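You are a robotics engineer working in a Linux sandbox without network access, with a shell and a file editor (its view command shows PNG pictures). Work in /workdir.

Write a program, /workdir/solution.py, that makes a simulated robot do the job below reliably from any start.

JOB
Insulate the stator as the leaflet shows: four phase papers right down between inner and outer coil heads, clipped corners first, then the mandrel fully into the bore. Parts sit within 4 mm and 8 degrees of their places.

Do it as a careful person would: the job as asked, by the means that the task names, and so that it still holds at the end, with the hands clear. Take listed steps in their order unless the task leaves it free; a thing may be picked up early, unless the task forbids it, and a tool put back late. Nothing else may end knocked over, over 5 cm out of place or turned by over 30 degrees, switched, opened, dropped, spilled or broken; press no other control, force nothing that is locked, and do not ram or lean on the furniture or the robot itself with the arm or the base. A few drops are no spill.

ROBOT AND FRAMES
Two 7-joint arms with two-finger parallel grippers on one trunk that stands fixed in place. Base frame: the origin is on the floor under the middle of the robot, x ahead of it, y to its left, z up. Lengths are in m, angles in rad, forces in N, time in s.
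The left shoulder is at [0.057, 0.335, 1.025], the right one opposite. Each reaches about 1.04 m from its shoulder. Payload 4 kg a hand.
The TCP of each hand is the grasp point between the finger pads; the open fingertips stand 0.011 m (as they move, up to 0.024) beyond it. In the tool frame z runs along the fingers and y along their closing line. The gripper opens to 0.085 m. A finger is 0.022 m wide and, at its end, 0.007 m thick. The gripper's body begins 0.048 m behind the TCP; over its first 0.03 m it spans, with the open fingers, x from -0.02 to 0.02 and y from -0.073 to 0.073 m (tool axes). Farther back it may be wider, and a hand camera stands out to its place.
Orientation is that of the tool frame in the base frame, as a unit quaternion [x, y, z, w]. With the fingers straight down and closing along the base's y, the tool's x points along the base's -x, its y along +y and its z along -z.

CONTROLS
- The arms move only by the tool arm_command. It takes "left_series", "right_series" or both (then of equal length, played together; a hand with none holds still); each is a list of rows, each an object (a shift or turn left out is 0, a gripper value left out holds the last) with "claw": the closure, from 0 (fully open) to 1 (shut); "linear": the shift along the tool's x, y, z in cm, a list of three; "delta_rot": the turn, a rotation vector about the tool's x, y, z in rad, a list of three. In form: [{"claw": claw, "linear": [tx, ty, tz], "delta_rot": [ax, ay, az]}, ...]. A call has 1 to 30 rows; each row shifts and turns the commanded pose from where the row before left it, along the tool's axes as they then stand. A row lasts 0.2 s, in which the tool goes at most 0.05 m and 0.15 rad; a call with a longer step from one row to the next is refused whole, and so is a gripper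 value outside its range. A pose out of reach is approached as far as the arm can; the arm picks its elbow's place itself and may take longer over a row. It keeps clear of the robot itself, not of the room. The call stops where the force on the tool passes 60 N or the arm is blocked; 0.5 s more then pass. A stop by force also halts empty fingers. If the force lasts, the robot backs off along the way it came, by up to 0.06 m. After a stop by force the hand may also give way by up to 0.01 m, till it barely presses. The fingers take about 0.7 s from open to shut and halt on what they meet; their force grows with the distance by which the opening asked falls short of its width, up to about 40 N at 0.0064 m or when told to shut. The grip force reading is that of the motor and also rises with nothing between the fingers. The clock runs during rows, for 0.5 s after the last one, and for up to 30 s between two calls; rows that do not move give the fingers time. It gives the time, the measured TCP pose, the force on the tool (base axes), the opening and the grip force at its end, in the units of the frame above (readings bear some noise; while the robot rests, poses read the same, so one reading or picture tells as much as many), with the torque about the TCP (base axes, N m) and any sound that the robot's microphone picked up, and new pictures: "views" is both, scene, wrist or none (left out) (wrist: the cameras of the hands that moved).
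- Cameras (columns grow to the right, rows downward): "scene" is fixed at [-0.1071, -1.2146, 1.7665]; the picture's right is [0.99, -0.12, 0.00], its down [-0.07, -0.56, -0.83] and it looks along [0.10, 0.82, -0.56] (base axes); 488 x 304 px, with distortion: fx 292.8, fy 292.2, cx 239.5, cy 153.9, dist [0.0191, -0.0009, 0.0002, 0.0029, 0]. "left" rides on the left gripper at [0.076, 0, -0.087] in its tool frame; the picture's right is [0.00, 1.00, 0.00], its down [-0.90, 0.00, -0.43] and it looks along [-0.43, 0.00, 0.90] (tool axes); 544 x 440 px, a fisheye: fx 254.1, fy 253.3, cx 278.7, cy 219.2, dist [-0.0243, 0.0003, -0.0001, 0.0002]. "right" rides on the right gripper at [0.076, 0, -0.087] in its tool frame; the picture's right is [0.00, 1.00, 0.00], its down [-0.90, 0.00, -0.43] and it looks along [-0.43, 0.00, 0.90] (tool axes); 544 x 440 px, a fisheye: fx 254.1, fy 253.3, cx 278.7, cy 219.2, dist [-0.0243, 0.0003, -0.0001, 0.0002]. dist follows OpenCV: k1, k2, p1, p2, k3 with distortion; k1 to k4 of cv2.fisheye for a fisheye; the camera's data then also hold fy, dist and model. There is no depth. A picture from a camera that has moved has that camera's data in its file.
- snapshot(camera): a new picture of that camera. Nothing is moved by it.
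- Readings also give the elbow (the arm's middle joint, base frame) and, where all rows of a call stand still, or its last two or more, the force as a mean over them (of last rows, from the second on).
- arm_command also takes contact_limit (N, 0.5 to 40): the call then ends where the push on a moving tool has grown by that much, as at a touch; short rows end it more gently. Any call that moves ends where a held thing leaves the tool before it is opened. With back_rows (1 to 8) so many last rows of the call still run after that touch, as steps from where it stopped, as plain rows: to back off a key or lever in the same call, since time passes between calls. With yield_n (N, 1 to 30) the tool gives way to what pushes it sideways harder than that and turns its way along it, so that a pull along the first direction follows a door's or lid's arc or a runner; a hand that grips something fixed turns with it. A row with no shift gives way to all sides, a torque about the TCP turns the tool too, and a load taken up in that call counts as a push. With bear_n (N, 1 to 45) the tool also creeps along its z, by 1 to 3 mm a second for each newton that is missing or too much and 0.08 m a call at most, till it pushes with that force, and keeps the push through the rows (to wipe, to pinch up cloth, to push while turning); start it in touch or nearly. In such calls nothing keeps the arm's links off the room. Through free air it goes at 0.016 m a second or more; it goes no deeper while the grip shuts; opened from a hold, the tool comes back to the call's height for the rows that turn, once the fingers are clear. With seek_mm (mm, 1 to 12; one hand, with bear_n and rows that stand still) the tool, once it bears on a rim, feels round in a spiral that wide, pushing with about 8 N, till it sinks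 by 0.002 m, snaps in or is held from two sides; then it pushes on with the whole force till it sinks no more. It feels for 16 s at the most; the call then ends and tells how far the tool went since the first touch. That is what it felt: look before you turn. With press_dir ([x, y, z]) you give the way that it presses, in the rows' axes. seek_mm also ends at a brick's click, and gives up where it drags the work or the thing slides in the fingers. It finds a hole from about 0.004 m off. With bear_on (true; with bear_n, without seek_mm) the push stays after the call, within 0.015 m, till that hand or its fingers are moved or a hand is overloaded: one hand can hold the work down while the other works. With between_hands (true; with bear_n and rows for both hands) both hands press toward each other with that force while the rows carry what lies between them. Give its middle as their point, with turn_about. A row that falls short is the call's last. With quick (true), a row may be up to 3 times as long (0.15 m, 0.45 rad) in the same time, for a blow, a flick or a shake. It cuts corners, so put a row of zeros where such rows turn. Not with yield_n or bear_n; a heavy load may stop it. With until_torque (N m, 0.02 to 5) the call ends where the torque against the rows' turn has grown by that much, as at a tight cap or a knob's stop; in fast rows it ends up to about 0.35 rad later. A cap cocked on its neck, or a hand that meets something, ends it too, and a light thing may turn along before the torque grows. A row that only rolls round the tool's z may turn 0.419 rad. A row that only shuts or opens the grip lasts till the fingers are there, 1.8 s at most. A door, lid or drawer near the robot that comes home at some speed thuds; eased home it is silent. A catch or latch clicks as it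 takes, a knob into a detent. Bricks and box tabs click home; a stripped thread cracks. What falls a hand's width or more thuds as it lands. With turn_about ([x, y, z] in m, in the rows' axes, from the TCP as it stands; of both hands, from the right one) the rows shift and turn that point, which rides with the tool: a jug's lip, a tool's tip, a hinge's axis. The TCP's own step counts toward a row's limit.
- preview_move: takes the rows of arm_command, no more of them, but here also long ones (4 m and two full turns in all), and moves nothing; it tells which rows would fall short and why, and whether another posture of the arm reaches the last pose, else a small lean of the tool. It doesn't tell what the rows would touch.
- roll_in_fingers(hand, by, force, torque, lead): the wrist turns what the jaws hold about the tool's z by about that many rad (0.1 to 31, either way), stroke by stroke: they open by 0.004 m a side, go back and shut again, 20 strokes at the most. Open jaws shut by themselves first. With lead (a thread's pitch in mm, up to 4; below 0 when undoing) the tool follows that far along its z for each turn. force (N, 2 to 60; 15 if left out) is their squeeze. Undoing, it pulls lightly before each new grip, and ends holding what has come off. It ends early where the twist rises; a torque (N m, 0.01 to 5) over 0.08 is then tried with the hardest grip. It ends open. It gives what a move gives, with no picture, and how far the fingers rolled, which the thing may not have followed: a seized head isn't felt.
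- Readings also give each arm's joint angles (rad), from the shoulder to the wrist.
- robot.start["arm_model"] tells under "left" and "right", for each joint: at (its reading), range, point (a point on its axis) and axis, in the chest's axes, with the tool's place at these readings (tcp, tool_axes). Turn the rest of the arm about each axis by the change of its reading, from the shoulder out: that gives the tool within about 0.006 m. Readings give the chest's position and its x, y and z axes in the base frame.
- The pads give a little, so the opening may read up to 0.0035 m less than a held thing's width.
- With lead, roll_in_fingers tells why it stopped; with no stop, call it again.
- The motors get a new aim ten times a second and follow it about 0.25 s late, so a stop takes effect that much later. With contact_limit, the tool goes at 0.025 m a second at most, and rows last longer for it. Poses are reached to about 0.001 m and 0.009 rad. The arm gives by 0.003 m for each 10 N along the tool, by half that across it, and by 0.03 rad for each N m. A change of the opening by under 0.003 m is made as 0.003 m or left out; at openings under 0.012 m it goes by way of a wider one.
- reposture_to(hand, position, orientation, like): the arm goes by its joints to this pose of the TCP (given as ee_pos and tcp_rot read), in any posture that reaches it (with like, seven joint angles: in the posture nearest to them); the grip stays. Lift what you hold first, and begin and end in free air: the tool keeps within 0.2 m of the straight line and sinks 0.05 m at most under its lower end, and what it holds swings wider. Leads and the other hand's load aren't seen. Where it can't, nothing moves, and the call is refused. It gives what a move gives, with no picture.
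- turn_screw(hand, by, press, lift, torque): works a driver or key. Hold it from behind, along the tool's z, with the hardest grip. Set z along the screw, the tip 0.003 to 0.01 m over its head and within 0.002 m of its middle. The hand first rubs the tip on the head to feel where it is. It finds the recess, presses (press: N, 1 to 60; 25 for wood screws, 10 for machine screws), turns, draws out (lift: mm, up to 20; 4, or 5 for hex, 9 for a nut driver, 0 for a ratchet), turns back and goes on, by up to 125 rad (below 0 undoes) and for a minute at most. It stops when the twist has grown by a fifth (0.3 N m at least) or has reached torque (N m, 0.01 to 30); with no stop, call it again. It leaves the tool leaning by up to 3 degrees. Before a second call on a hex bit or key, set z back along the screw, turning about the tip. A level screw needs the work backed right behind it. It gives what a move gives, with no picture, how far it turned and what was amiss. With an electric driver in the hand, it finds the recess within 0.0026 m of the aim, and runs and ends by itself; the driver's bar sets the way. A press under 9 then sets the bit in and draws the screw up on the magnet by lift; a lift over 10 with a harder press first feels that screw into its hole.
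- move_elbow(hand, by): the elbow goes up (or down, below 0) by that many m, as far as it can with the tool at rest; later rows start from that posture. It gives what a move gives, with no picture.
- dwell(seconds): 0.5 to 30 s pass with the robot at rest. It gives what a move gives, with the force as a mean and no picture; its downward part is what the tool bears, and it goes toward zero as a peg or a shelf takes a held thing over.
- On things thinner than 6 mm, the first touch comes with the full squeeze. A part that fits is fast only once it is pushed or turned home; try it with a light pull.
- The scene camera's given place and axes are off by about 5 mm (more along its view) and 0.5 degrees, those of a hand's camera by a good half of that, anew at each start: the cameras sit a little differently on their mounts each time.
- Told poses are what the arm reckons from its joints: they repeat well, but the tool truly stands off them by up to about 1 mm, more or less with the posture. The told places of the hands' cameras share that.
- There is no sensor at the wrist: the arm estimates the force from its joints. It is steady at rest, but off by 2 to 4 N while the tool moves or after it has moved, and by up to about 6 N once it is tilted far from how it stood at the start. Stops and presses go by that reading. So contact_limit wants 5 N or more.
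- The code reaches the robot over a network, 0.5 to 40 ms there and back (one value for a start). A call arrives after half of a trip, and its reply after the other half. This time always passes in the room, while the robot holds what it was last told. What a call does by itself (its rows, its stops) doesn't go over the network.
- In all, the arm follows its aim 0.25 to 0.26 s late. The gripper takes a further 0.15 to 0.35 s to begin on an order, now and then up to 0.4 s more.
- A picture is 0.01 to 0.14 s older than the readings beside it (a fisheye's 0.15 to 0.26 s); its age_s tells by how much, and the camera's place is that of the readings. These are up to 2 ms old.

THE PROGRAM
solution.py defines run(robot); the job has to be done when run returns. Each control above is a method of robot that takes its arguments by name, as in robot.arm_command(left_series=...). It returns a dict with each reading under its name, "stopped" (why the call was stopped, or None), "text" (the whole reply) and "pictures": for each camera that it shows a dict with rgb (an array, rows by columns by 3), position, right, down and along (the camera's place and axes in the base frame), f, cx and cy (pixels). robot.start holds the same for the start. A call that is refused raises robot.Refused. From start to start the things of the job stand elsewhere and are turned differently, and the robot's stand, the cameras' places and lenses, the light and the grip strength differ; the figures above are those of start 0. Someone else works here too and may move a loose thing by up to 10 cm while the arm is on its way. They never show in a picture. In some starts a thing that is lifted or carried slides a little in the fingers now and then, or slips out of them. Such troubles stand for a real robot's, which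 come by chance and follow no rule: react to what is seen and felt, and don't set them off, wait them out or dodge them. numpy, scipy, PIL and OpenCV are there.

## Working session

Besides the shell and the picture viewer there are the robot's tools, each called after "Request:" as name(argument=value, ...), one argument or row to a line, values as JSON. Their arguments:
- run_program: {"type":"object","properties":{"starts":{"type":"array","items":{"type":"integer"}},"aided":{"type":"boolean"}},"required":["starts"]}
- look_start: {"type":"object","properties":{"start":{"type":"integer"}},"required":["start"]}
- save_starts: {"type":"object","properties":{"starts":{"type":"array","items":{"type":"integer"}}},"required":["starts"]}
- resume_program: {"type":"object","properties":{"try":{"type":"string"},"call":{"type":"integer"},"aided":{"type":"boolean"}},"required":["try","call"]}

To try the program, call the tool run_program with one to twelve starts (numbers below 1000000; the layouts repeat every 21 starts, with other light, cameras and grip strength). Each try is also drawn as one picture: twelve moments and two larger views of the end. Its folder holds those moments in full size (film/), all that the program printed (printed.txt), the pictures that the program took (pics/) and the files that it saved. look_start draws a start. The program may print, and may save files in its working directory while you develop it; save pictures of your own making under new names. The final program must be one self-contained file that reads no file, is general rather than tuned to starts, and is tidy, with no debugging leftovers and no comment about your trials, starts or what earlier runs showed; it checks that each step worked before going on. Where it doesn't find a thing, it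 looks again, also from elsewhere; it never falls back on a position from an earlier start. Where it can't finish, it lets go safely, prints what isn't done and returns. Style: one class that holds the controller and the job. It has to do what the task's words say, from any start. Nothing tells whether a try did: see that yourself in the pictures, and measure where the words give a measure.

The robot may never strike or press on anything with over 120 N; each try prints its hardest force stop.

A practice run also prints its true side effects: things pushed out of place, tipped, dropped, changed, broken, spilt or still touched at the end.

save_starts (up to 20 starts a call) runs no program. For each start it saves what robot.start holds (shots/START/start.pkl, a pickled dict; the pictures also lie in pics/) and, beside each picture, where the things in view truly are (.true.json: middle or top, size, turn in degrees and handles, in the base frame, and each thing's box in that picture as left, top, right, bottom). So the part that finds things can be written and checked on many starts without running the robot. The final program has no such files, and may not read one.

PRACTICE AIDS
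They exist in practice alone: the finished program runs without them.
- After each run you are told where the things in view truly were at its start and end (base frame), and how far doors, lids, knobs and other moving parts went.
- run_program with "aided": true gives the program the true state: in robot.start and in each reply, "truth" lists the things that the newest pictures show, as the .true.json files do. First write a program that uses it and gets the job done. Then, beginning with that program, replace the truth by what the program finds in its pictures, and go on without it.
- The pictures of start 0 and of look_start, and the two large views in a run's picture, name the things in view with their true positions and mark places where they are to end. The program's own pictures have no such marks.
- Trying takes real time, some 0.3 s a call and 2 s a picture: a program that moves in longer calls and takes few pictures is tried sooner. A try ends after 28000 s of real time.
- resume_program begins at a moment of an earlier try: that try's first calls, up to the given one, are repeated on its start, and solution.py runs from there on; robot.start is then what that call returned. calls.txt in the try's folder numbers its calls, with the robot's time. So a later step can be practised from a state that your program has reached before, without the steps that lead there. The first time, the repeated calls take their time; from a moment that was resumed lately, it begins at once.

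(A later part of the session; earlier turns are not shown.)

```bash
cd /workdir; cat src/d_job.py
```

```text
    # ---------------------------------------------------------------- searching

    def nearer_hand(self, point):
        return min(HANDS, key=lambda hand: norm(self.shoulder[hand][:2] - point[:2]))

    def overviews(self, hand, hint=None):
        """Pictures of the bench from ever new places, beginning with the hinted one."""
        across = self.homeward(hand, self.belief) + np.pi / 2
        places = [np.r_[self.belief[:2], BENCH] + self.polar(0.22, across + turn, 0)
                  for turn in (np.pi, 0, -np.pi / 2)]
        if hint is not None:
            places = [np.r_[hint[:2, 3], BENCH]] + sorted(places, key=lambda at: norm(at[:2] - hint[:2, 3]))
        for place in places:
            yield self.look_at(hand, place, 0.33)

    def find_stator(self):
        """Find the stator, and with it first hints of where the holder and the mandrel stand."""
        def searching():
            views = [self.view_of(hand, self.robot.start["pictures"][hand]) for hand in HANDS]
            for hand in HANDS:
                self.park(hand)
            yield views
            for x, y in ((0.62, 0.1), (0.6, -0.3), (0.55, 0.5), (0.35, -0.7), (0.35, 0.7)):
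                target = np.array([x, y, BENCH])
                yield [self.look_at(self.nearer_hand(target), target, 0.42)]

        for views in searching():
            score, stator = max((self.spot_stator(view, (0.5, 0), 0.8) for view in views), key=lambda s: s[0])
            if score < 0.3:
                continue
            self.belief[:2] = stator[:2, 3]
            for view in views:
                self.spot_papers(view)
            self.mandrel = next((pose for pose in map(self.spot_mandrel, views) if pose is not None), None)
            middle = stator if self.holder is None else (stator + self.holder) / 2
            if self.survey(self.nearer_hand(middle[:3, 3])):
                self.papers = []
                return
        raise RuntimeError("the stator was not found")

    def survey(self, hand):
        """Look at the stator from three sides, which also calibrates this hand's camera."""
        sightings = []
        for turn in (-1.1, 0.0, 1.1):
            view = self.look_at(hand, np.r_[self.belief[:2], COIL_TOP], 0.21, turn)
            score, centre = self.spot_stator(view, self.belief, 0.14, 0.002)
            if score > 0.5:
                sightings.append((view, centre))
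                if not self.grey:
                    self.belief[:2] = np.mean([centre[:2, 3] for _, centre in sightings], 0)
        if sightings and not self.grey:
            self.belief[2] = self.stator_yaw(sightings)
        views = [view for view, centre in sightings if self.measure_stator(view, centre)]
        if views:
            plate = self.placed(self.stator, self.stator_marks((inv(self.stator) @ views[0].eye)[:3, 3])[0][4])
            self.grey[hand] = np.median(self.sample(views[0].rgb, self.project(views[0], plate[None]))[0], 0)
        return views

    def prepare(self, hand, width):
        """Make a hand ready to grip: its camera calibrated, the other hand away, its fingers open."""
        if hand not in self.grey:
            self.survey(hand)
        self.use(hand)
        self.open_to(hand, width)

    def both_views(self, hand):
        """Pictures of the stator from the working hand and from the watching one."""
        views = [self.look(side) for side in (hand, OTHER[hand])]
        for view in views:
            self.measure_stator(view)
        return views

    def inspections(self):
        """Ever more pictures of the stator's top: from where both hands stand, then slanting ones."""
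        views = [] if self.parked else self.both_views(self.active)
        yield views
        for turn in (0.9, -0.9, 0.0):
            aside = self.polar(0.06, self.homeward(self.active, self.belief) + turn, 0)
            views.append(self.look_at(self.active, np.r_[self.belief[:2], COIL_TOP] + aside, 0.21, turn, 0.5))
            self.measure_stator(views[-1])
            yield views

    def find_papers(self):
        """Find the papers that still stand in the holder; where none does, the places where others may lie."""
        views = []
        for view in self.overviews(self.active, self.holder):
            self.spot_papers(view)
            if len(self.papers) >= len(self.todo) - 1:
                return
            views.append(view)
        if not self.papers:
            sightings = [sighting for view in views for sighting in self.spot_strays(view, self.belief, 0.45)]
            for _, place in sorted(sightings, key=lambda sighting: -sighting[0]):
                if all(norm(place - other) > 0.04 for other in self.strays):
                    self.strays.append(place)

    def find_stray(self):
        """Look from two sides at each place where a paper may lie; give the first paper's pose, or None."""
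        while self.strays:
            hand = min(self.grey, key=lambda hand: norm(self.shoulder[hand] - self.strays[0]))
            views = [self.look_at(hand, self.strays[0], 0.19, turn, 0.5) for turn in (-1.0, 1.0)]
            sightings = [sighting for view in views for sighting in self.spot_strays(view, self.strays[0], 0.05)[:1]]
            if sightings:
                self.holder = next((pose for pose in map(self.spot_holder, views) if pose is not None), self.holder)
                score, self.strays[0] = max(sightings, key=lambda sighting: sighting[0])
                paper = self.match_stray(views, self.strays[0])
                if paper is not None:
                    return paper
                if score > 0.8:
                    self.nudge(self.lying(self.strays[0], 0))
                    return None
            self.strays.pop(0)
        return None

    def find_mandrel(self):
        for view in self.overviews(self.active, self.mandrel):
            mandrel = self.spot_mandrel(view)
            if mandrel is not None:
                self.mandrel = mandrel
                return
        raise RuntimeError("the mandrel was not found")

    # ---------------------------------------------------------------- the papers

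    def paper_grip(self, side, lean, along):
        """The tool's pose in a paper's frame: a leaning pinch of its upper edge, so far along to one side."""
        before = min(FINGER_WIDTH * np.cos(lean), PINCH_DEPTH / np.tan(lean))
        after = min(PINCH_DEPTH * np.tan(lean), (PAPER_SPAN - along) * PAPER_RADIUS)
        angle = side * (along + (after - before) / 2 / PAPER_RADIUS)
        heading = angle + side * np.pi / 2
        radius = PAPER_RADIUS - (before + after) ** 2 / (16 * PAPER_RADIUS)
        corner = self.polar(radius, angle, PAPER_HEIGHT - PINCH_DEPTH) + self.polar((before - after) / 2, heading, 0)
        return self.frame(corner) @ self.fingers_down(heading, lean) @ self.frame((FINGER_WIDTH / 2, 0, -FINGER_TIP))

    def grip_choices(self):
        """Each hand with each grip, and a cost that favours a good view along the paper into the gap."""
        for hand, side, lean, along in itertools.product(HANDS, (1, -1), range(5, 51, 5), (20, 10, 0)):
            cost = ((lean - 18) / 20) ** 2 + abs(10 - along) / 12 + 2 * (hand != self.active)
            yield cost, hand, self.paper_grip(side, np.radians(lean), np.radians(along))

    def plan_paper(self, gap):
        """Choose the hand, paper and grip for this gap so that the other gaps can be served too."""
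        gaps = ([gap] + [other for other in self.todo if other in GAPS and other != gap])[:len(self.papers)]
        choices = list(self.grip_choices())
        pick = np.array([[cost + self.strain(hand, paper @ grip, 0.04)
                          + (self.crowding(paper @ grip) if self.surround(paper) < COIL_TOP else 0)
                          for cost, hand, grip in choices] for paper in self.papers])
        place = np.array([[self.strain(hand, self.seat(name) @ grip, 0.035) for _, hand, grip in choices]
                          for name in gaps])
        costs = pick[:, None] + place[None]
        best = costs.min(2)
        order = min(itertools.permutations(range(len(self.papers)), len(gaps)),
                    key=lambda papers: best[papers, range(len(gaps))].sum())
        if best[order[0], 0] >= 100:
            raise RuntimeError(f"no paper can be brought to the {gap} gap")
        _, hand, grip = choices[costs[order[0], 0].argmin()]
        return hand, order[0], grip

    def holds_paper(self, hand):
        return self.holds(hand, 0.0004, 0.006)

    def pinch(self, hand, paper, grip):
        """Lower the open fingers over a paper, as deep as they go, and shut them; tell whether they hold it."""
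        tool = self.clear_of(self.surround(paper), paper @ grip)
        if self.settle(hand, self.raised(paper @ grip, PINCH_DEPTH + 0.003)):
            if not self.move(hand, tool, 0.004, contact_limit=7):
                self.lift(hand, 0.002)
            if self.fingertip_height(self.pose(hand)) < paper[2, 3] + PAPER_HEIGHT - 0.007:
                self.open_to(hand, 0)
                if self.holds_paper(hand):
                    self.taken_at = self.pose(hand)
                    return True
        self.let_go(hand, PINCH_WIDTH)
        return False

    def take_paper(self, gap):
        """Pinch a standing paper for this gap; give the hand and its grip, or None."""
        hand, index, grip = self.plan_paper(gap)
        expected = self.papers.pop(index)
        self.prepare(hand, PINCH_WIDTH)
        if self.fly(hand, self.raised(expected @ grip, 0.04)):
            paper = self.match_standing(self.look(hand), expected)
            if paper is not None and self.pinch(hand, paper, grip):
                return hand, inv(paper) @ self.taken_at
        return None

    def rim_grips(self):
        """Ways to hold a paper by its faces: a frame on its rim (z inward, y off the face) and the tool in it."""
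        inset = SCOOP_DEPTH / 2
        spots = [(end * (PAPER_SPAN - inset / PAPER_RADIUS), z, end * np.pi / 2)
                 for end in (1, -1) for z in (0.008, 0.02, 0.034)]
        spots += [(angle, z, spin) for angle in (-0.3, 0, 0.3)
                  for z, spin in ((inset, 0), (PAPER_HEIGHT - inset, np.pi))]
        for (angle, z, spin), slant, roll in itertools.product(spots, (-0.7, -0.35, 0, 0.35, 0.7), (0, np.pi)):
            face = self.upright(*self.polar(PAPER_RADIUS, angle, z), angle) @ self.frame(turn=(spin, 0, 0))
            yield (face @ self.upright(0, 0, -inset, np.pi / 2),
                   self.frame((0, 0, SCOOP_DEPTH), (0, slant, 0))
                   @ self.upright(np.sign(slant) * FINGER_WIDTH / 2, 0, -FINGER_TIP, roll))

    def release_height(self, grip):
        """How far above its seat a paper is let go so that the fingers clear the coils and the next paper."""
        slope = -grip[2, 2] / max(norm(grip[:2, 2]), 0.01)
        return max(COIL_TOP - CORE_TOP, PAPER_HEIGHT - 0.018 * slope) + 0.002 - self.fingertip_height(grip)

    def serving_cost(self, hand, grip, gap):
        """How awkward it is to lower a paper into the gap with this grip; huge where it cannot be done."""
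        if self.release_height(grip) > 0.009:
            return 100.0
        return self.strain(hand, self.seat(gap) @ grip, 0.035) + 2 * (grip[2, 0] < 0)

    def scoop_grips(self, gap):
        """Each hand with each grip on the rim, and what it costs to serve the gap with it or to grip again."""
        return [(min(self.serving_cost(hand, rim @ hold, gap), REGRIP_COST), hand, rim, hold)
                for hand in HANDS for rim, hold in self.rim_grips()]

    def scoop(self, rim, hold, tip):
        """A cost and the tool's path as a finger slides under a rim and tips the paper so far, or None."""
        upper = np.sign(rim[2, 1])
        tipping, hinge = self.frame(turn=(upper * tip, 0, 0)), self.frame(0.025 * UP)
        on_pad = self.frame((0, upper * PINCH_WIDTH / 2, 0)) @ hold
        _, across, inward = (rim @ tipping)[:3, :3].T
        forward = self.polar(upper, np.arctan2(across[1], across[0]), 0)
        start = self.frame(-0.005 * forward) @ rim @ tipping @ on_pad
        if start[2, 2] > -0.5:
            return None
        short = max((-0.001 - self.headroom(start)) / max(-inward[2], 0.1), SCOOP_DEPTH - 0.012 / max(tip, 0.1), 0)
        # Only a finger's corner gets under a low rim of a paper that lies hollow side down.
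        if short > (0.005 if upper < 0 and abs(hold[0, 2]) < 0.5 else 0.008):
            return None
        start = self.frame(-short * inward) @ start
        under = self.frame((0.005 + min(short, 0.004)) * forward) @ start
        end = rim @ hinge @ tipping @ inv(hinge) @ on_pad
        end = self.raised(end, np.clip(-0.001 - self.headroom(end), 0, 0.004))
        approach = [start @ self.frame(-back * UP) for back in np.linspace(0.025, 0, 5)]
        if any(self.headroom(tool) < -0.0015 for tool in [end, under] + approach):
            return None
        wedge = ((np.arcsin(-inward[2]) - 0.85) / 0.1) ** 2
        cost = (tip / 0.4) ** 2 + (2 + wedge) * short / SCOOP_DEPTH + abs(hold[0, 2])
        return cost, [approach[0], start, under, end]

    def repeats(self, way):
        """How often a finger has come at the fallen paper from about this direction in vain."""
        return sum(way @ tried > 0.85 for _, tried in self.misses)

    def plan_scoop(self, paper, grips, tips):
        """The cheapest way to take up a fallen paper: its cost, the hand, the grip and the tool's path."""
        plans = [(100.0, None, None, None)]
        for (grip_cost, hand, rim, hold), tip in itertools.product(grips, tips):
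            if scoop := self.scoop(paper @ rim, hold, tip):
                cost, path = scoop
                cost += grip_cost + self.strain(hand, path[1], 0.1) + 8 * self.repeats(path[1][:3, 2])
                plans.append((cost, hand, rim @ hold, path))
        return min(plans, key=lambda plan: plan[0])

    def plan_nudge(self, paper):
        """The hand, and the poses between which its shut fingers push a paper toward more room."""
        middle = (paper @ PAPER_MIDDLE)[:3, 3]
        edges = self.placed(paper, self.paper_pieces()).reshape(-1, 4, 3)
        points = np.linspace(edges[:, 0], edges[:, 1], 8).reshape(-1, 3)
        plans = []
        for angle, aside in itertools.product(np.radians(np.arange(0, 360, 20)), (0, 0.014, -0.014)):
            lane = self.upright(*middle[:2], BENCH, angle) @ self.frame((0, aside, 0))
            way = lane[:3, 0]
            along, off, height = self.placed(inv(lane), points).T
            ahead = self.relief(middle + np.outer((0.025, 0.045, 0.065, 0.085), way), 0.02) - BENCH
            cost = 30 * np.sum(ahead > height.min() + 0.004) + 4 * way @ self.stator[:3, 0] + 200 * abs(aside)
            for hand, turn, lean, roll in itertools.product(HANDS, (-0.8, 0, 0.8), (0.1, 0.45, 0.8), (0, 1.5, -1.5)):
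                tool = self.fingers_down(self.homeward(hand, middle) + turn, lean) @ self.frame(turn=roll * UP)
                first = along[abs(off) < 0.02].min(initial=0) - 0.006 - abs(way @ tool[:3, :2]) @ (0.011, 0.007)
                path = [self.frame(self.placed(lane, (first + run, 0, 0))) @ tool @ self.frame(-FINGER_TIP * UP)
                        for run in np.linspace(0, 0.048, 5)]
                rise = -min(self.headroom(at, 0) for at in path)
                if rise - 0.005 * lean < height[abs(off) < 0.007].max(initial=0) - 0.002:
                    ends = [self.raised(at, rise) for at in path[::4]]
                    strain = sum(self.strain(hand, at, 0.1) for at in ends)
                    plans.append((cost + 40 * self.repeats(way) + 3 * lean + strain, hand, *ends))
        cost, *plan = min(plans, key=lambda plan: plan[0], default=(np.inf,))
        if cost > 200:
            raise RuntimeError("a fallen paper cannot be taken up")
        return plan

    def nudge(self, paper):
        """Push a paper that no finger can get under to another place."""
        hand, start, end = self.plan_nudge(paper)
        push = (end - start)[:3, 3]
        self.misses.append(((paper @ PAPER_MIDDLE)[:3, 3], push / norm(push)))
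        self.prepare(hand, 0)
        if self.fly(hand, self.raised(start, 0.015)):
            self.move(hand, start, 0.003, contact_limit=8)
        if self.apart(self.pose(hand), start)[0] < 0.004 and self.move(hand, end, 0.004, contact_limit=8):
            self.strays[0] = self.strays[0] + 0.6 * push
        self.lift(hand, 0.04)

    def lay_down(self, hand, grip, gap):
        """Lay the held paper on the open bench, hollow side up and turned so that it can be taken with a better grip."""
        grips = [choice for choice in self.scoop_grips(gap) if choice[0] < REGRIP_COST and abs(choice[2][2, 2]) < 0.5]
        places = [place for place in self.placed(self.stator, [(-0.17, y, BENCH) for y in (-0.14, -0.07, 0, 0.07)])
                  if self.relief(place[None], 0.035) == BENCH and all(norm(place - other) > 0.07 for other in self.strays)]
        turns = np.radians(np.arange(0, 360, 20))
        plans = []
        for heading, lean, roll, place in itertools.product(turns, (0.5, 0.8), turns, places):
            tool = self.fingers_down(heading, lean) @ self.frame(turn=roll * UP)
            paper = tool @ inv(grip)
            if paper[2, 0] < -0.45:
                lowest = self.placed(paper, self.paper_pieces())[..., 2].min()
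                tool = self.upright(*(place - (paper @ PAPER_MIDDLE)[:3, 3])[:2], BENCH + 0.005 - lowest) @ tool
                lack = max(0.003 - self.headroom(tool), 0)
                again = self.plan_scoop(self.lying(place, np.arctan2(paper[1, 2], paper[0, 2])), grips, [0.45])[0]
                plans.append((again + self.strain(hand, tool, 0.05) + 10 * paper[2, 0] + (lack / 0.005) ** 2,
                              place, self.raised(tool, lack)))
        if not plans:
            raise RuntimeError("there is no room to lay a paper down")
        _, place, tool = min(plans, key=lambda plan: plan[0])
        self.use(hand)
        arrived = self.fly(hand, tool, pace=0.03)
        self.open_to(hand, PINCH_WIDTH)
        self.move(hand, self.aim[hand] @ self.frame(-0.03 * UP), 0.005)
        self.strays = [place] + self.strays if arrived else []

    def take_stray(self, gap):
        """Take up a fallen paper by its faces; give the hand and a grip that serves the gap, or None."""
        paper = self.find_stray()
        if paper is None:
            return None
        place = (paper @ PAPER_MIDDLE)[:3, 3]
        self.misses = [miss for miss in self.misses if norm(miss[0] - place) < 0.015]
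        _, hand, grip, path = self.plan_scoop(paper, self.scoop_grips(gap), np.linspace(0, 1, 10))
        if hand is None or len(self.misses) > 2:
            self.nudge(paper)
            return None
        before, start, under, end = path
        self.prepare(hand, PINCH_WIDTH)
        if self.fly(hand, before) and self.settle(hand, before):
            self.move(hand, start, 0.003, contact_limit=8)
        if self.apart(self.pose(hand), start)[0] < 0.01:
            for tool in (under, end):
                self.move(hand, tool, 0.002, contact_limit=12)
            self.open_to(hand, 0)
            self.taken_at = self.pose(hand)
            self.lift(hand, 0.02, 0.005)
        if not self.holds_paper(hand):
            self.let_go(hand, PINCH_WIDTH)
            self.misses.append((place, start[:3, 2]))
            return None
        self.strays.pop(0)
        self.misses = []
        if self.serving_cost(hand, grip, gap) < REGRIP_COST:
            return hand, grip
        self.lay_down(hand, grip, gap)
        return None

    def regard_held_paper(self, hand, grip):
        """Measure the paper, which may have slid in the fingers; give the true grip and the arm's drift."""
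        views = self.both_views(hand)
        tool = self.frame(views[0].drift) @ views[0].tool
        paper = tool @ inv(grip)
        x, y, z = self.placed(grip, (0, 0, 0.017))
        pivot = paper @ self.upright(0, 0, z, np.arctan2(y, x))
        fit = max((self.match(views, PAPER_MIX, self.paper_pieces(), self.raised(paper, -slide), pivot,
                              (0.0007, 0.0015, 0.004, 0.08, 0.015, 0.08), (3, 2, 1))
                   for slide in (0, 0.008, 0.016)), key=lambda fit: fit.likeness)
        return (inv(fit.pose) @ tool if fit.likeness > 0.7 else grip), views[0].drift

    def aim_paper(self, hand, grip, gap, aside):
        """Line the held paper up above its gap; give the grip as measured and the tool's pose at the seat."""
        for _ in range(3):
            grip, drift = self.regard_held_paper(hand, grip)
            goal = self.frame(-drift) @ self.seat(gap) @ self.frame((aside, 0, 0)) @ grip
            lined_up = norm(self.pose(hand)[:2, 3] - goal[:2, 3]) < 0.002
            if self.release_height(grip) > 0.015:
                return grip, None
            self.settle(hand, self.within_reach(hand, self.raised(goal, HOVER)))
            if lined_up or not self.holds_paper(hand):
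                break
        return grip, goal

    def insert_paper(self, hand, grip, gap):
        """Carry the held paper to its gap, lower it in and let go; lay it down if it does not go in as it is held."""
        self.lift(hand, 0.03, 0.006)
        if self.holds_paper(hand):
            self.fly(hand, self.within_reach(hand, self.raised(self.seat(gap) @ grip, HOVER + 0.015)), pace=0.03)
        if self.holds_paper(hand):
            self.watch(OTHER[hand])
        for aside in (0, 0, 0.0015, -0.0015, 0.003, -0.003):
            if self.holds_paper(hand):
                grip, goal = self.aim_paper(hand, grip, gap, aside)
            if not self.holds_paper(hand) or goal is None:
                break
            height = max(self.release_height(grip), 0)
            self.move(hand, self.raised(goal, height), 0.002, contact_limit=6)
            if self.pose(hand)[2, 3] - goal[2, 3] < max(0.013, height + 0.002):
                self.let_go(hand, 0.013)
                break
            self.move(hand, self.raised(goal, HOVER), 0.005)
        if self.holds_paper(hand):
            self.lay_down(hand, grip, gap)
        else:
            self.open_to(hand, PINCH_WIDTH)
            self.strays = []

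    def faulty_gap(self, gaps):
        """Look until the papers of these gaps are seen right down; give a gap where that fails, or None.

        A paper that stands off its place in that gap is the next to be taken.
        """
        for views in self.inspections():
            papers = {gap: self.match_in_gap(views, gap) for gap in gaps}
            gaps = [gap for gap, paper in papers.items()
                    if paper is None or self.apart(paper @ PAPER_MIDDLE, self.seat(gap) @ PAPER_MIDDLE)[0] > 0.0028]
            if not gaps:
                return None
        self.papers = [] if papers[gaps[0]] is None else [papers[gaps[0]]]
        return gaps[0]

    def insulate(self, gap):
        for _ in range(15):
            if not self.papers and not self.strays:
                self.find_papers()
                if not self.papers and not self.strays:
                    raise RuntimeError("no paper was found")
            standing = bool(self.papers)
            taken = self.take_paper(gap) if standing else self.take_stray(gap)
            if taken:
                self.insert_paper(*taken, gap)
            if (taken or standing) and not self.faulty_gap([gap]):
                self.todo.remove(gap)
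                return
        raise RuntimeError(f"no paper could be put into the {gap} gap")

    def review_papers(self):
        """Make sure that no paper was shifted by the work on the others."""
        for _ in range(4):
            gap = self.faulty_gap(GAPS)
            if gap is None:
                return
            self.todo.insert(0, gap)
            self.insulate(gap)

    # ---------------------------------------------------------------- the mandrel

    def plan_mandrel(self):
        """Choose the hand and the tool poses, in the mandrel's frame, at its place and at the bore."""
        plans = []
        for hand, lean in itertools.product(HANDS, np.radians(np.arange(0, 46, 5))):
            grips = [self.frame(0.091 * UP) @ self.fingers_down(heading, lean)
                     for heading in np.radians(np.arange(0, 360, 10))]
            pick = [self.strain(hand, self.mandrel @ grip, 0.07) + self.crowding(self.mandrel @ grip, 0, False)
                    + 0.1 * abs(self.posture(hand, self.mandrel @ grip)[2]) for grip in grips]
            place = [self.strain(hand, self.bore @ grip, 0.08) + 0.1 * abs(self.posture(hand, self.bore @ grip)[2])
                     for grip in grips]
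            plans.append((min(pick) + min(place) + 2 * lean, hand, grips[np.argmin(pick)], grips[np.argmin(place)]))
        cost, *plan = min(plans, key=lambda plan: plan[0])
        if cost >= 100:
            raise RuntimeError("the mandrel is out of reach")
        return plan

    def holds_mandrel(self, hand):
        return self.holds(hand, 0.036, 0.048)

    def take_mandrel(self):
        """Grip the mandrel by its knob; give the hand and the grip with which it goes into the bore, or None."""
        self.find_mandrel()
        hand, pick, place = self.plan_mandrel()
        self.prepare(hand, 0.085)
        if self.fly(hand, self.raised(self.mandrel @ pick, 0.055)):
            mandrel = self.match_mandrel([self.look(hand)], self.mandrel, (0.004, 0.004, 0, 0, 0, 0))
            if mandrel is not None and self.apart(mandrel, self.mandrel)[0] < 0.015:
                self.settle(hand, self.raised(mandrel @ pick, 0.04))
                if self.move(hand, mandrel @ pick, 0.005, contact_limit=10):
                    self.open_to(hand, 0)
                    if self.holds_mandrel(hand):
                        self.taken_at = self.pose(hand)
                        return hand, place
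                self.let_go(hand, 0.085)
        return None

    def insert_mandrel(self, hand, grip):
        """Lower the held mandrel into the bore until its collar rests, unless it is lost on the way."""
        hover = CORE_TOP + PAPER_HEIGHT + 0.01 - MANDREL_SEAT
        self.lift(hand, 0.02, 0.007)
        if self.holds_mandrel(hand):
            self.fly(hand, self.raised(self.bore @ grip, hover), level=0.995, pace=0.025)
        for aside in ((0, 0), (0, 0), (0.002, 0), (-0.002, 0), (0, 0.002), (0, -0.002)):
            if not self.holds_mandrel(hand):
                self.open_to(hand, 0.085)
                return
            view = self.look(hand)
            held = self.match_mandrel([view], view.tool @ inv(grip), (0.003, 0.0005, 0.003, 0.005, 0.015, 0), view.tool)
            if held is not None:
                grip = inv(held) @ view.tool
            goal = self.frame((*aside, 0)) @ self.bore @ grip
            self.settle(hand, self.raised(goal, hover - 0.005))
            self.move(hand, self.raised(goal, -0.006), 0.004, contact_limit=14)
            if self.pose(hand)[2, 3] - goal[2, 3] < 0.007:
                self.let_go(hand, 0.06)
                return
            self.move(hand, self.raised(goal, hover), 0.01)
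        raise RuntimeError("the mandrel does not go into the bore")

    def inspect_bore(self):
        """Look until the mandrel is seen fully in the bore."""
        for views in self.inspections():
            mandrel = self.match_mandrel(views, self.bore, (0.0005, 0.0005, 0.01, 0, 0, 0))
            if mandrel is not None and mandrel[2, 3] < MANDREL_SEAT + 0.002:
                return True
        return False

    def fit_mandrel(self):
        for _ in range(6):
            taken = self.take_mandrel()
            if taken:
                self.insert_mandrel(*taken)
                if self.inspect_bore():
                    self.todo.remove("mandrel")
                    return
        raise RuntimeError("the mandrel could not be put into the bore")

    # ---------------------------------------------------------------- the job

    def put_back(self, hand):
        """Set what the hand still holds down where it was taken."""
        if self.holds(hand, 0.0004, 0.08):
            self.fly(hand, self.raised(self.taken_at, 0.035), level=0.995, pace=0.025)
            self.move(hand, self.taken_at, 0.003, contact_limit=7)
            self.let_go(hand, self.state[hand + "_width"] + 0.02)

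    def run(self):
        try:
            self.find_stator()
            for gap in GAPS:
                self.insulate(gap)
            self.review_papers()
            self.fit_mandrel()
        except (RuntimeError, self.robot.Refused) as trouble:
            print(f"Stopped: {trouble}. Not done: {', '.join(self.todo)}.")
        if self.active:
            self.use(self.active)
            self.put_back(self.active)
            self.park(self.active)


def run(robot):
    StatorJob(robot).run()
```

```bash
cd /workdir; cat src/c_vision.py
```

```text
    # ---------------------------------------------------------------- pictures

    def view_of(self, hand, picture):
        """A hand camera's picture with its geometry and a mask of what the grippers leave clear."""
        told = np.eye(4)
        told[:3] = np.transpose([picture[key] for key in ("right", "down", "along", "position")])
        rgb = cv2.GaussianBlur(picture["rgb"].astype(np.float32), (0, 0), 0.7)
        view = SimpleNamespace(hand=hand, rgb=rgb, told=told, tool=self.pose(hand), drift=np.zeros(3),
                               focal=np.array([picture["f"], picture["fy"]]), dist=picture["dist"],
                               centre=np.array([picture["cx"], picture["cy"]]))
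        view.eye = self.eye_of(view, self.belief, view.drift)
        pieces = [self.gripper_pieces(side) for side in HANDS if side == hand or side == self.active]
        gripper = self.draw(view, np.concatenate(pieces), (0, 0), rgb.shape[1::-1])
        rows, columns = np.indices(gripper.shape)
        inside = np.hypot(columns - view.centre[0], rows - view.centre[1]) < 1.03 * view.focal[0]
        view.clear = (inside & (gripper == 0) & (rows < 360)).astype(np.float32)
        return view

    def look(self, hand):
        self.state = self.robot.dwell(seconds=0.5)
        return self.view_of(hand, self.robot.snapshot(camera=hand)["pictures"][hand])

    def eye_of(self, view, belief, drift):
        """The camera's pose, corrected for its mount and for the arm's error in this posture."""
        mount = belief[3:].reshape(2, 6)[HANDS.index(view.hand)]
        return self.frame(drift) @ view.told @ self.frame(mount[:3], mount[3:])

    @staticmethod
    def project(view, points):
        ray = (points - view.eye[:3, 3]) @ view.eye[:3, :3]
        off = np.hypot(ray[..., 0], ray[..., 1]) + 1e-12
        angle = np.arctan2(off, ray[..., 2])
        bent = angle * np.polyval([*view.dist[3::-1], 1], angle ** 2)
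        return ray[..., :2] * (bent / off)[..., None] * view.focal + view.centre

    @staticmethod
    def sample(image, pixels):
        pixels = pixels.astype(np.float32)
        return cv2.remap(image, pixels[..., 0], pixels[..., 1], cv2.INTER_LINEAR)

    def draw(self, view, pieces, corner, size):
        """How much of each pixel in a window the convex pieces cover."""
        canvas = np.zeros((4 * size[1], 4 * size[0]), np.uint8)
        for piece in self.project(view, pieces):
            points = np.round(((piece - corner) * 4 + 1.5) * 16).astype(np.int32)
            cv2.fillConvexPoly(canvas, cv2.convexHull(points), 255, cv2.LINE_8, 4)
        return cv2.resize(canvas, tuple(size), interpolation=cv2.INTER_AREA).astype(np.float32) / 255

    # ---------------------------------------------------------------- finding things

    def spot(self, view, mask, height, template, around, reach, yaws=(0.0,), cell=0.003, count=3):
        """Slide a flat template over a colour mask mapped onto a level; give the best scores and poses."""
        steps = np.arange(-reach, reach, cell)
        x, y = np.meshgrid(around[0] + steps, around[1] + steps, indexing="ij")
        pixels = self.project(view, np.stack([x, y, np.full_like(x, height)], -1))
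        clear = self.sample(view.clear, pixels)
        seen = self.sample(mask.astype(np.float32), pixels) * clear
        near = np.arange(-int(0.12 / cell), int(0.12 / cell) + 1) * cell
        u, v = np.meshgrid(near, near, indexing="ij")

        def share(zone):
            kernel = (zone / zone.sum()).astype(np.float32)
            part, whole = (cv2.filter2D(layer, -1, kernel, borderType=cv2.BORDER_CONSTANT) for layer in (seen, clear))
            return part / np.maximum(whole, 0.7)

        zones = (template(u * np.cos(yaw) + v * np.sin(yaw), v * np.cos(yaw) - u * np.sin(yaw)) for yaw in yaws)
        scores = np.array([share(inside) - share(outside) for inside, outside in zones])
        peaks = []
        for _ in range(count):
            turn, *at = np.unravel_index(scores.argmax(), scores.shape)
            peaks.append((scores.max(), self.upright(x[tuple(at)], y[tuple(at)], 0, yaws[turn])))
            scores[:, np.hypot(x - x[tuple(at)], y - y[tuple(at)]) < 0.24 / count] = 0
        return peaks

    def match(self, views, mix, pieces, pose, pivot, spread, scales=(4, 2, 1)):
        """Shift and turn a part about pivot until its drawn outline agrees with the pictures.

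        spread tells how far it may plausibly lie off along and about the pivot's axes. The result
        holds the pose, the part's contrast to its background and the likeness (at most 1).
        """
        free = np.flatnonzero(spread)
        spread = np.array(spread, float)[free]
        steps = np.where(free < 3, 0.0005, 0.015)

        def moved(values):
            change = np.zeros(6)
            change[free] = values
            return pivot @ self.frame(change[:3], change[3:]) @ inv(pivot) @ pose

        values = np.zeros(len(free))
        contrast = 0.0
        for scale in scales:
            windows = [self.window(view, mix, self.placed(moved(values), pieces), scale) for view in views]
            windows = [window for window in windows if window]
            if not windows:
                return SimpleNamespace(pose=pose, contrast=0.0, likeness=0.0)
            seen = np.concatenate([window.seen for window in windows])

            def drawn(at):
                return np.concatenate([window.draw(self.placed(moved(at), pieces)) for window in windows])

            for _ in range(8):
                model = drawn(values)
                contrast = seen @ model / (model @ model + 1e-6)
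                slopes = [(drawn(values + step) - drawn(values - step)) / (2 * step.sum())
                          for step in np.diag(steps)]
                slopes = np.transpose([max(contrast, 10.0) * slope for slope in slopes] + [model])
                rest = seen - contrast * model
                trust = 1 / (np.mean(rest ** 2) * 12 * (1 + scale ** 2) + 1e-6)
                prior = np.r_[spread ** -2, 1e-6]
                change = np.linalg.solve(trust * slopes.T @ slopes + np.diag(prior),
                                         trust * slopes.T @ rest - prior * np.r_[values, 0])[:-1]
                values += change
                if np.all(np.abs(change) < 0.1 * scale * steps):
                    break
        pairs = [(window.seen, window.draw(self.placed(moved(values), pieces))) for window in windows]
        likeness = np.mean([seen @ model / (norm(seen) * norm(model) + 1e-6) for seen, model in pairs])
        return SimpleNamespace(pose=moved(values), contrast=contrast, likeness=likeness)

    def window(self, view, mix, pieces, scale):
        """The band-passed pixels around a part's outline, and a way to draw the part just so."""
        pixels = self.project(view, pieces).reshape(-1, 2)
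        low = np.maximum(pixels.min(0) - 7 * scale - 4, 0).astype(int)
        high = np.minimum(pixels.max(0) + 7 * scale + 4, view.clear.shape[::-1]).astype(int)
        if np.any(high - low < 8):
            return None
        box = np.s_[low[1]:high[1], low[0]:high[0]]
        clear = view.clear[box]
        cover = (self.draw(view, pieces, low, high - low) > 0.2).astype(np.uint8)
        brush = cv2.getStructuringElement(cv2.MORPH_ELLIPSE, (6 * scale + 5,) * 2)
        used = (cv2.morphologyEx(cover, cv2.MORPH_GRADIENT, brush) > 0) & (clear > 0)
        if np.sum(cover * clear) < 15 or not used.any():
            return None
        widths = (0.7 * scale, 2.5 * scale + 1)
        weights = [cv2.GaussianBlur(clear, (0, 0), width)[used] for width in widths]

        def band(image):
            fine, coarse = (cv2.GaussianBlur(image * clear, (0, 0), width)[used] / weight
                            for width, weight in zip(widths, weights))
            return (fine - coarse).astype(float)

        def draw(at):
            return band(cv2.GaussianBlur(self.draw(view, at, low, high - low), (0, 0), 1.1))

        return SimpleNamespace(seen=band(view.rgb[box] @ np.float32(mix)), draw=draw)

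    def gripper_pieces(self, hand):
        """A gripper as it stands now, as convex pieces with a margin."""
        half = self.state[hand + "_width"] / 2
        tip = FINGER_TIP + 0.002 - 7 * half ** 2
        finger = itertools.product((half - 0.002, half + 0.011), (-0.045, tip))
        link = (half + 0.01, -0.055), (half + 0.034, tip - 0.047), (0.08, -0.065), (0.02, -0.08)
        body = itertools.product((0, 0.05), (-0.05, -0.08))
        side = np.array([[(x, y, z) for y, z in outline for x in (-0.014, 0.014)]
                         for outline in (finger, link, body)])
        return self.placed(self.pose(hand), np.r_[side, side * (1, -1, 1)])

    def paper_pieces(self, hidden=0.0):
        """A paper as convex pieces, without so much of its lower part."""
        clip = PAPER_CLIP / PAPER_RADIUS
        angles = np.r_[-PAPER_SPAN, np.linspace(clip - PAPER_SPAN, PAPER_SPAN - clip, 9), PAPER_SPAN]
        lower = np.maximum(np.r_[PAPER_CLIP, np.zeros(9), PAPER_CLIP], hidden)
        ribs = np.stack([self.polar(PAPER_RADIUS + side, angles, z)
                         for side in (-0.0004, 0.0004) for z in (lower, PAPER_HEIGHT)], 1)
        return np.concatenate([ribs[:-1], ribs[1:]], 1)

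    def mandrel_pieces(self):
        """The mandrel as convex pieces, less the chamfers that hardly show."""
        angles = np.linspace(0, 2 * np.pi, 48, endpoint=False)
        return np.array([np.concatenate([self.polar(radius - 0.001, angles, z) for z in (low, high - 0.001)])
                         for radius, low, high in MANDREL_STEPS])

    @staticmethod
    def holder_pieces():
        cuts = np.linspace(-HOLDER_HALF[0], HOLDER_HALF[0], 5)
        return np.array([list(itertools.product(ends, (-HOLDER_HALF[1], 0, HOLDER_HALF[1]),
                                                (HOLDER_TOP - 0.005, HOLDER_TOP)))
                         for ends in zip(cuts, cuts[1:])])

    def spot_stator(self, view, around, reach, cell=0.003):
        """The ring of copper coil heads."""
        def ring(u, v):
            radius = np.hypot(u, v)
            return abs(radius - 0.049) < 0.008, (radius < 0.028) | (abs(radius - 0.076) < 0.006)

        red, green, _ = view.rgb.transpose(2, 0, 1)
        return self.spot(view, (red > 1.55 * green) & (red > 40), COIL_TOP - 0.003, ring, around, reach,
                         cell=cell)[0]

    def spot_holder(self, view):
        """The wooden holder or None. It is taken to face the way it did before."""
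        def board(u, v):
            beyond = np.maximum(abs(u) - HOLDER_HALF[0], abs(v) - HOLDER_HALF[1])
            return beyond < -0.002, abs(beyond - 0.01) < 0.007

        red, green, blue = view.rgb.transpose(2, 0, 1)
        wood = (red > 1.1 * green) & (red < 1.7 * green) & (blue < 0.75 * red) & (red > 25)
        facing = 0.0 if self.holder is None else self.turn_of(self.holder)[2]
        yaws = facing + np.radians(np.arange(-90, 90, 6))
        for score, rough in self.spot(view, wood, HOLDER_TOP, board, self.belief, 0.48, yaws, 0.004):
            fit = self.match([view], WOOD_MIX, self.holder_pieces(), rough, rough, (0.01, 0.01, 0, 0, 0, 0.1), (3, 1))
            if score * fit.likeness > 0.55:
                return fit.pose
        return None

    def spot_papers(self, view):
        """Note the holder, and the papers in it where the picture shows more of them than are known."""
        found = self.spot_holder(view)
        if found is not None:
            self.holder = found
            for holder in (found, found @ self.frame(turn=np.pi * UP)):
                papers = [self.match_standing(view, holder @ self.frame((x, 0, HOLDER_TOP))) for x in HOLDER_SLOTS]
                papers = [paper for paper in papers if paper is not None]
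                if len(papers) > len(self.papers):
                    self.holder, self.papers = holder, papers

    def spot_mandrel(self, view):
        """The cream mandrel standing or lying on the bench, or None."""
        def disc(u, v):
            radius = np.hypot(u, v)
            return radius < 0.042, abs(radius - 0.068) < 0.008

        red, green, blue = view.rgb.transpose(2, 0, 1)
        cream = (red > 1.04 * green) & (red < 1.33 * green) & (blue < 0.8 * red) & (red > 70)
        for score, rough in self.spot(view, cream, BENCH + 0.055, disc, self.belief, 0.45):
            if score > 0.55:
                mandrel = self.match_mandrel([view], self.raised(rough, BENCH), (0.01, 0.01, 0, 0, 0, 0))
                if mandrel is not None:
                    return mandrel
        return None

    @staticmethod
    def surround(paper):
        """The height of what flanks a standing paper: nothing, the holder's ribs or the coil heads."""
        return BENCH if paper[2, 3] < BENCH + 0.005 else RIB_TOP if paper[2, 3] < RIB_TOP + 0.005 else COIL_TOP

    def match_standing(self, view, pose):
        """The paper that stands near this pose, or None."""
        middle = self.frame((PAPER_RADIUS, 0, 0))
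        fit = self.match([view], PAPER_MIX, self.paper_pieces(self.surround(pose) - pose[2, 3]), pose, pose @ middle,
                         (0.002, 0.002, 0, 0, 0, 0.03), (3, 2, 1))
        near = self.apart(pose @ middle, fit.pose @ middle)[0] < 0.008
        return fit.pose if near and fit.contrast > 20 and fit.likeness > 0.7 else None

    def match_in_gap(self, views, gap):
        """The paper that stands in this gap, right down or higher, or None. Only a view of its face proves it."""
        def fitted(views):
            return max((self.match(views, PAPER_MIX, self.paper_pieces(0.0145 - lift), self.raised(seat, lift), seat,
                                   (0.0005, 0.0007, 0, 0, 0, 0.05), (3, 1))
                        for lift in (0, 0.008, 0.016)), key=lambda fit: fit.likeness)

        seat = self.seat(gap)
        rays = [self.placed(inv(seat), view.eye[:3, 3]) - (PAPER_RADIUS, 0, PAPER_HEIGHT) for view in views]
        proofs = (fitted([view]) for view, ray in zip(views, rays) if abs(ray[0]) > 0.2 * norm(ray))
        return fitted(views).pose if any(fit.contrast > 30 and fit.likeness > 0.65 for fit in proofs) else None

    def spot_strays(self, view, around, reach):
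        """Places where a paper may lie, with scores: small bright patches that are bluer than the stator's plate."""
        def patch(u, v):
            radius = np.hypot(u, v)
            return radius < 0.013, abs(radius - 0.042) < 0.006

        red, green, blue = (view.rgb / self.grey.get(view.hand, 128)).transpose(2, 0, 1)
        paper = (blue > 1.09 * red) & (blue > green) & (blue > 0.5)
        peaks = [(score, pose[:3, 3] + (BENCH + 0.008) * UP)
                 for score, pose in self.spot(view, paper, BENCH + 0.008, patch, around, reach, count=6)]
        return [(score, place) for score, place in peaks if score > 0.3 and not self.hidden(place, view.eye[:3, 3])
                and BENCH_EDGE < self.placed(inv(self.stator), place)[0] < LEAFLET_FOOT]

    def match_stray(self, views, place):
        """The paper that lies, leans or stands near this place, or None."""
        def fitted(pose, scales):
            fit = self.match(views, PAPER_MIX, self.paper_pieces(), pose, self.frame((pose @ PAPER_MIDDLE)[:3, 3]),
                             (0.008, 0.008, 0.008, 0.25, 0.25, 0.25), scales)
            points = self.placed(fit.pose, self.paper_pieces()).reshape(-1, 3)
            fit.sunk = np.max(self.relief(points, -0.003) - points[:, 2])
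            return fit

        def merit(fit):
            return fit.likeness - 20 * max(fit.sunk - 0.001, 0)

        starts = [self.frame(place, yaw * UP) @ self.frame(turn=(0, pitch, 0)) @ inv(PAPER_MIDDLE)
                  for yaw in np.radians(np.arange(0, 360, 45)) for pitch in (np.pi / 2, 0, -np.pi / 2)]
        rough = max((fitted(pose, (4,)) for pose in starts), key=lambda fit: fit.likeness).pose
        twins = [rough @ PAPER_MIDDLE @ self.frame(turn=turn) @ inv(PAPER_MIDDLE) for turn in np.pi * np.eye(4, 3)]
        fit = max((fitted(pose, (3, 2, 1)) for pose in twins), key=merit)
        return self.raised(fit.pose, np.clip(fit.sunk, 0, 0.003)) if fit.contrast > 20 and fit.likeness > 0.65 else None

    def match_mandrel(self, views, pose, spread, pivot=None):
        """The mandrel near this pose, or None."""
        fit = self.match(views, CREAM_MIX, self.mandrel_pieces(), pose, pose if pivot is None else pivot, spread)
        return fit.pose if fit.contrast > 12 and fit.likeness > 0.6 else None

    # ---------------------------------------------------------------- measuring the stator

    def stator_marks(self, eye):
        """Edges and lines of the stator that show from eye, in its own frame.

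        Each set is (colour mix, is it a line, points, points next along it, points on its bright side).
        """
        def radius_at(points, z):
            crossing = points + (eye - points) * ((z - points[:, 2]) / (eye[2] - points[:, 2]))[:, None]
            return norm(crossing[:, :2], axis=1)

        def coil_outline(angles):
            outward = eye[0] * np.cos(angles) + eye[1] * np.sin(angles) - 0.0589
            across, up = 0.002 * (eye[2] - 0.8561), -0.008 * outward
            length = np.hypot(across, up)
            return self.polar(0.0589 + 0.002 * across / length, angles, 0.8561 + 0.008 * up / length)

        def shown(mix, line, points, along, bright, visible):
            return mix, line, points[visible], along[visible], bright[visible]

        quarters = np.arange(4)[:, None] * np.pi / 2
        a = np.radians(np.arange(0, 360, 4.0))
        rim = self.polar(PLATE_RADIUS, a, PLATE_TOP)
        marks = [shown(GREY_MIX, False, rim, self.polar(PLATE_RADIUS, a + 0.01, PLATE_TOP),
                       self.polar(PLATE_RADIUS - 0.007, a, PLATE_TOP),
                       np.min([radius_at(rim, z) for z in (0.775, 0.81, CORE_TOP, COIL_TOP)], 0) > 0.07)]
        a = (quarters + np.radians(np.r_[-32:-13:3, 14:33:3])).ravel()
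        marks.append(shown(COPPER_MIX, False, coil_outline(a), coil_outline(a + 0.01),
                           self.polar(0.0589, a, 0.8561), radius_at(coil_outline(a), 0.864) > 0.053))
        a, z = (grid.ravel() for grid in np.meshgrid(np.radians(np.arange(7.5, 360, 15)),
                                                     (0.838, 0.832, 0.826, 0.818)))
        slots = self.polar(BORE_RADIUS, a, z)
        facing = (BORE_RADIUS - eye[0] * np.cos(a) - eye[1] * np.sin(a)) / norm(eye - slots, axis=1)
        marks.append(shown(YELLOW_MIX, True, slots, slots + 0.001 * UP, self.polar(BORE_RADIUS, a + 0.02, z),
                           (radius_at(slots, COIL_TOP) < BORE_RADIUS) & (facing > 0.2)))
        for side in (1, -1):
            a, r = (grid.ravel() for grid in np.meshgrid(quarters + np.pi / 4 + side * 0.1775,
                                                         (0.053, 0.055, 0.057)))
            marks.append((YELLOW_MIX, False, self.polar(r, a, COIL_TOP), self.polar(r + 0.001, a, COIL_TOP),
                          self.polar(r, a - side * 0.02, COIL_TOP)))
        return marks

    def trace(self, view, mix, line, points, along, bright, reach):
        """Search across each mark for its edge or line; give directions, offsets and weights."""
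        at = self.project(view, points)
        tangent = self.project(view, along) - at
        tangent /= norm(tangent, axis=1)[:, None]
        normal = tangent[:, ::-1] * (-1, 1)
        normal *= np.sign(np.sum((self.project(view, bright) - at) * normal, 1))[:, None]
        reach = min(reach, 4) if line else reach
        steps = np.arange(-reach - 3, reach + 3.01, 0.5)
        image = view.rgb @ np.float32(mix)
        profile = np.mean([self.sample(image, (at + k * tangent)[:, None] + normal[:, None] * steps[:, None])
                           for k in (-1, 0, 1)], 0)
        answer = (-20 * gaussian_filter1d(profile, 3, order=2) if line
                  else 4 * gaussian_filter1d(profile, 1.6, order=1))[:, 5:-5]
        steps, each = steps[5:-5], np.arange(len(at))
        best = (answer * np.exp(-0.5 * (steps / reach) ** 2))[:, 1:-1].argmax(1) + 1
        climb = np.sign(answer[each, best + 1] - answer[each, best - 1]).astype(int)
        best = np.clip(best + climb * (answer[each, best + climb] > answer[each, best]), 1, len(steps) - 2)
        before, peak, after = (answer[each, best + k] for k in (-1, 0, 1))
        offset = steps[best] + 0.25 * (before - after) / np.minimum(before - 2 * peak + after, -1e-6)
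        found = (peak >= before) & (peak >= after) & (peak > 3)
        found &= self.sample(view.clear, at[None])[0] > 0.99
        return normal, offset * found, found * np.clip(peak / 15, 0, 1)

    def measure_stator(self, view, seen_at=None):
        """Refine the stator's pose, the camera's mount and the view's drift; tell whether it fitted."""
        def pixels(values, points):
            view.eye = self.eye_of(view, values[:15], values[15:])
            return self.project(view, self.placed(self.upright(*values[:2], 0, values[2]), points))

        prior = np.zeros((18, 18))
        prior[:15, :15], prior[15:, 15:] = self.firmness, np.eye(3) / 0.0006 ** 2
        expected = np.r_[self.belief, 0, 0, 0]
        values = expected.copy()
        if seen_at is not None:
            values[15:17] = self.belief[:2] - seen_at[:2, 3]
        for reach in (8, 6, 4, 3, 2.5, 2.5):
            stator = self.upright(*values[:2], 0, values[2])
            view.eye = self.eye_of(view, values[:15], values[15:])
            marks = [mark for mark in self.stator_marks((inv(stator) @ view.eye)[:3, 3]) if len(mark[2])]
            traces = [self.trace(view, mix, line, *(self.placed(stator, p) for p in sets), reach)
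                      for mix, line, *sets in marks]
            normal, offset, weight = (np.concatenate(part) for part in zip(*traces))
            points = np.concatenate([mark[2] for mark in marks])
            now = pixels(values, points)
            slopes = np.transpose([np.sum((pixels(values + step, points) - now) * normal, 1) / 1e-5
                                   for step in 1e-5 * np.eye(18)])
            change = np.zeros(18)
            for _ in range(8):
                trust = weight / (1 + ((offset - slopes @ change) / max(0.6, reach / 4)) ** 2)
                firmness = slopes.T @ (slopes * trust[:, None]) + prior
                change = np.linalg.solve(firmness, slopes.T @ (trust * offset) + prior @ (expected - values))
            values += change
        agreeing = np.sum((weight > 0) & (abs(offset) < 0.8))
        fitted = agreeing > max(35, 0.5 * np.sum(weight > 0))
        if fitted:
            self.belief, view.drift = values[:15], values[15:]
            self.firmness = inv(inv(firmness)[:15, :15])
        view.eye = self.eye_of(view, self.belief, view.drift)
        return fitted

    def stator_yaw(self, views):
        """The tapes on the coil heads give the yaw within a quarter turn; the three clamps settle it."""
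        angles = np.radians(np.arange(0, 360, 1.0))

        def profile(view, centre, mix, radii, z):
            points = self.placed(centre, self.polar(np.array(radii)[:, None], angles, z))
            return self.sample(view.rgb @ np.float32(mix), self.project(view, points)).mean(0)

        tapes = sum(profile(view, centre, YELLOW_MIX, (0.052, 0.054, 0.056), COIL_TOP) for view, centre in views)
        tapes = np.convolve(np.tile(tapes.reshape(4, 90).sum(0), 3), np.ones(21), "same")[90:180]
        yaw = int(tapes.argmax()) - 45
        plate = sum(profile(view, centre, GREY_MIX, (0.08, 0.085, 0.09), PLATE_TOP + 0.006) for view, centre in views)
        plate = np.convolve(np.tile(plate.reshape(3, 120).sum(0), 3), np.ones(11), "same")[120:240]
        return np.radians(min(yaw + 90 * np.arange(-1, 3), key=lambda at: plate[(at + 180) % 120]))
```

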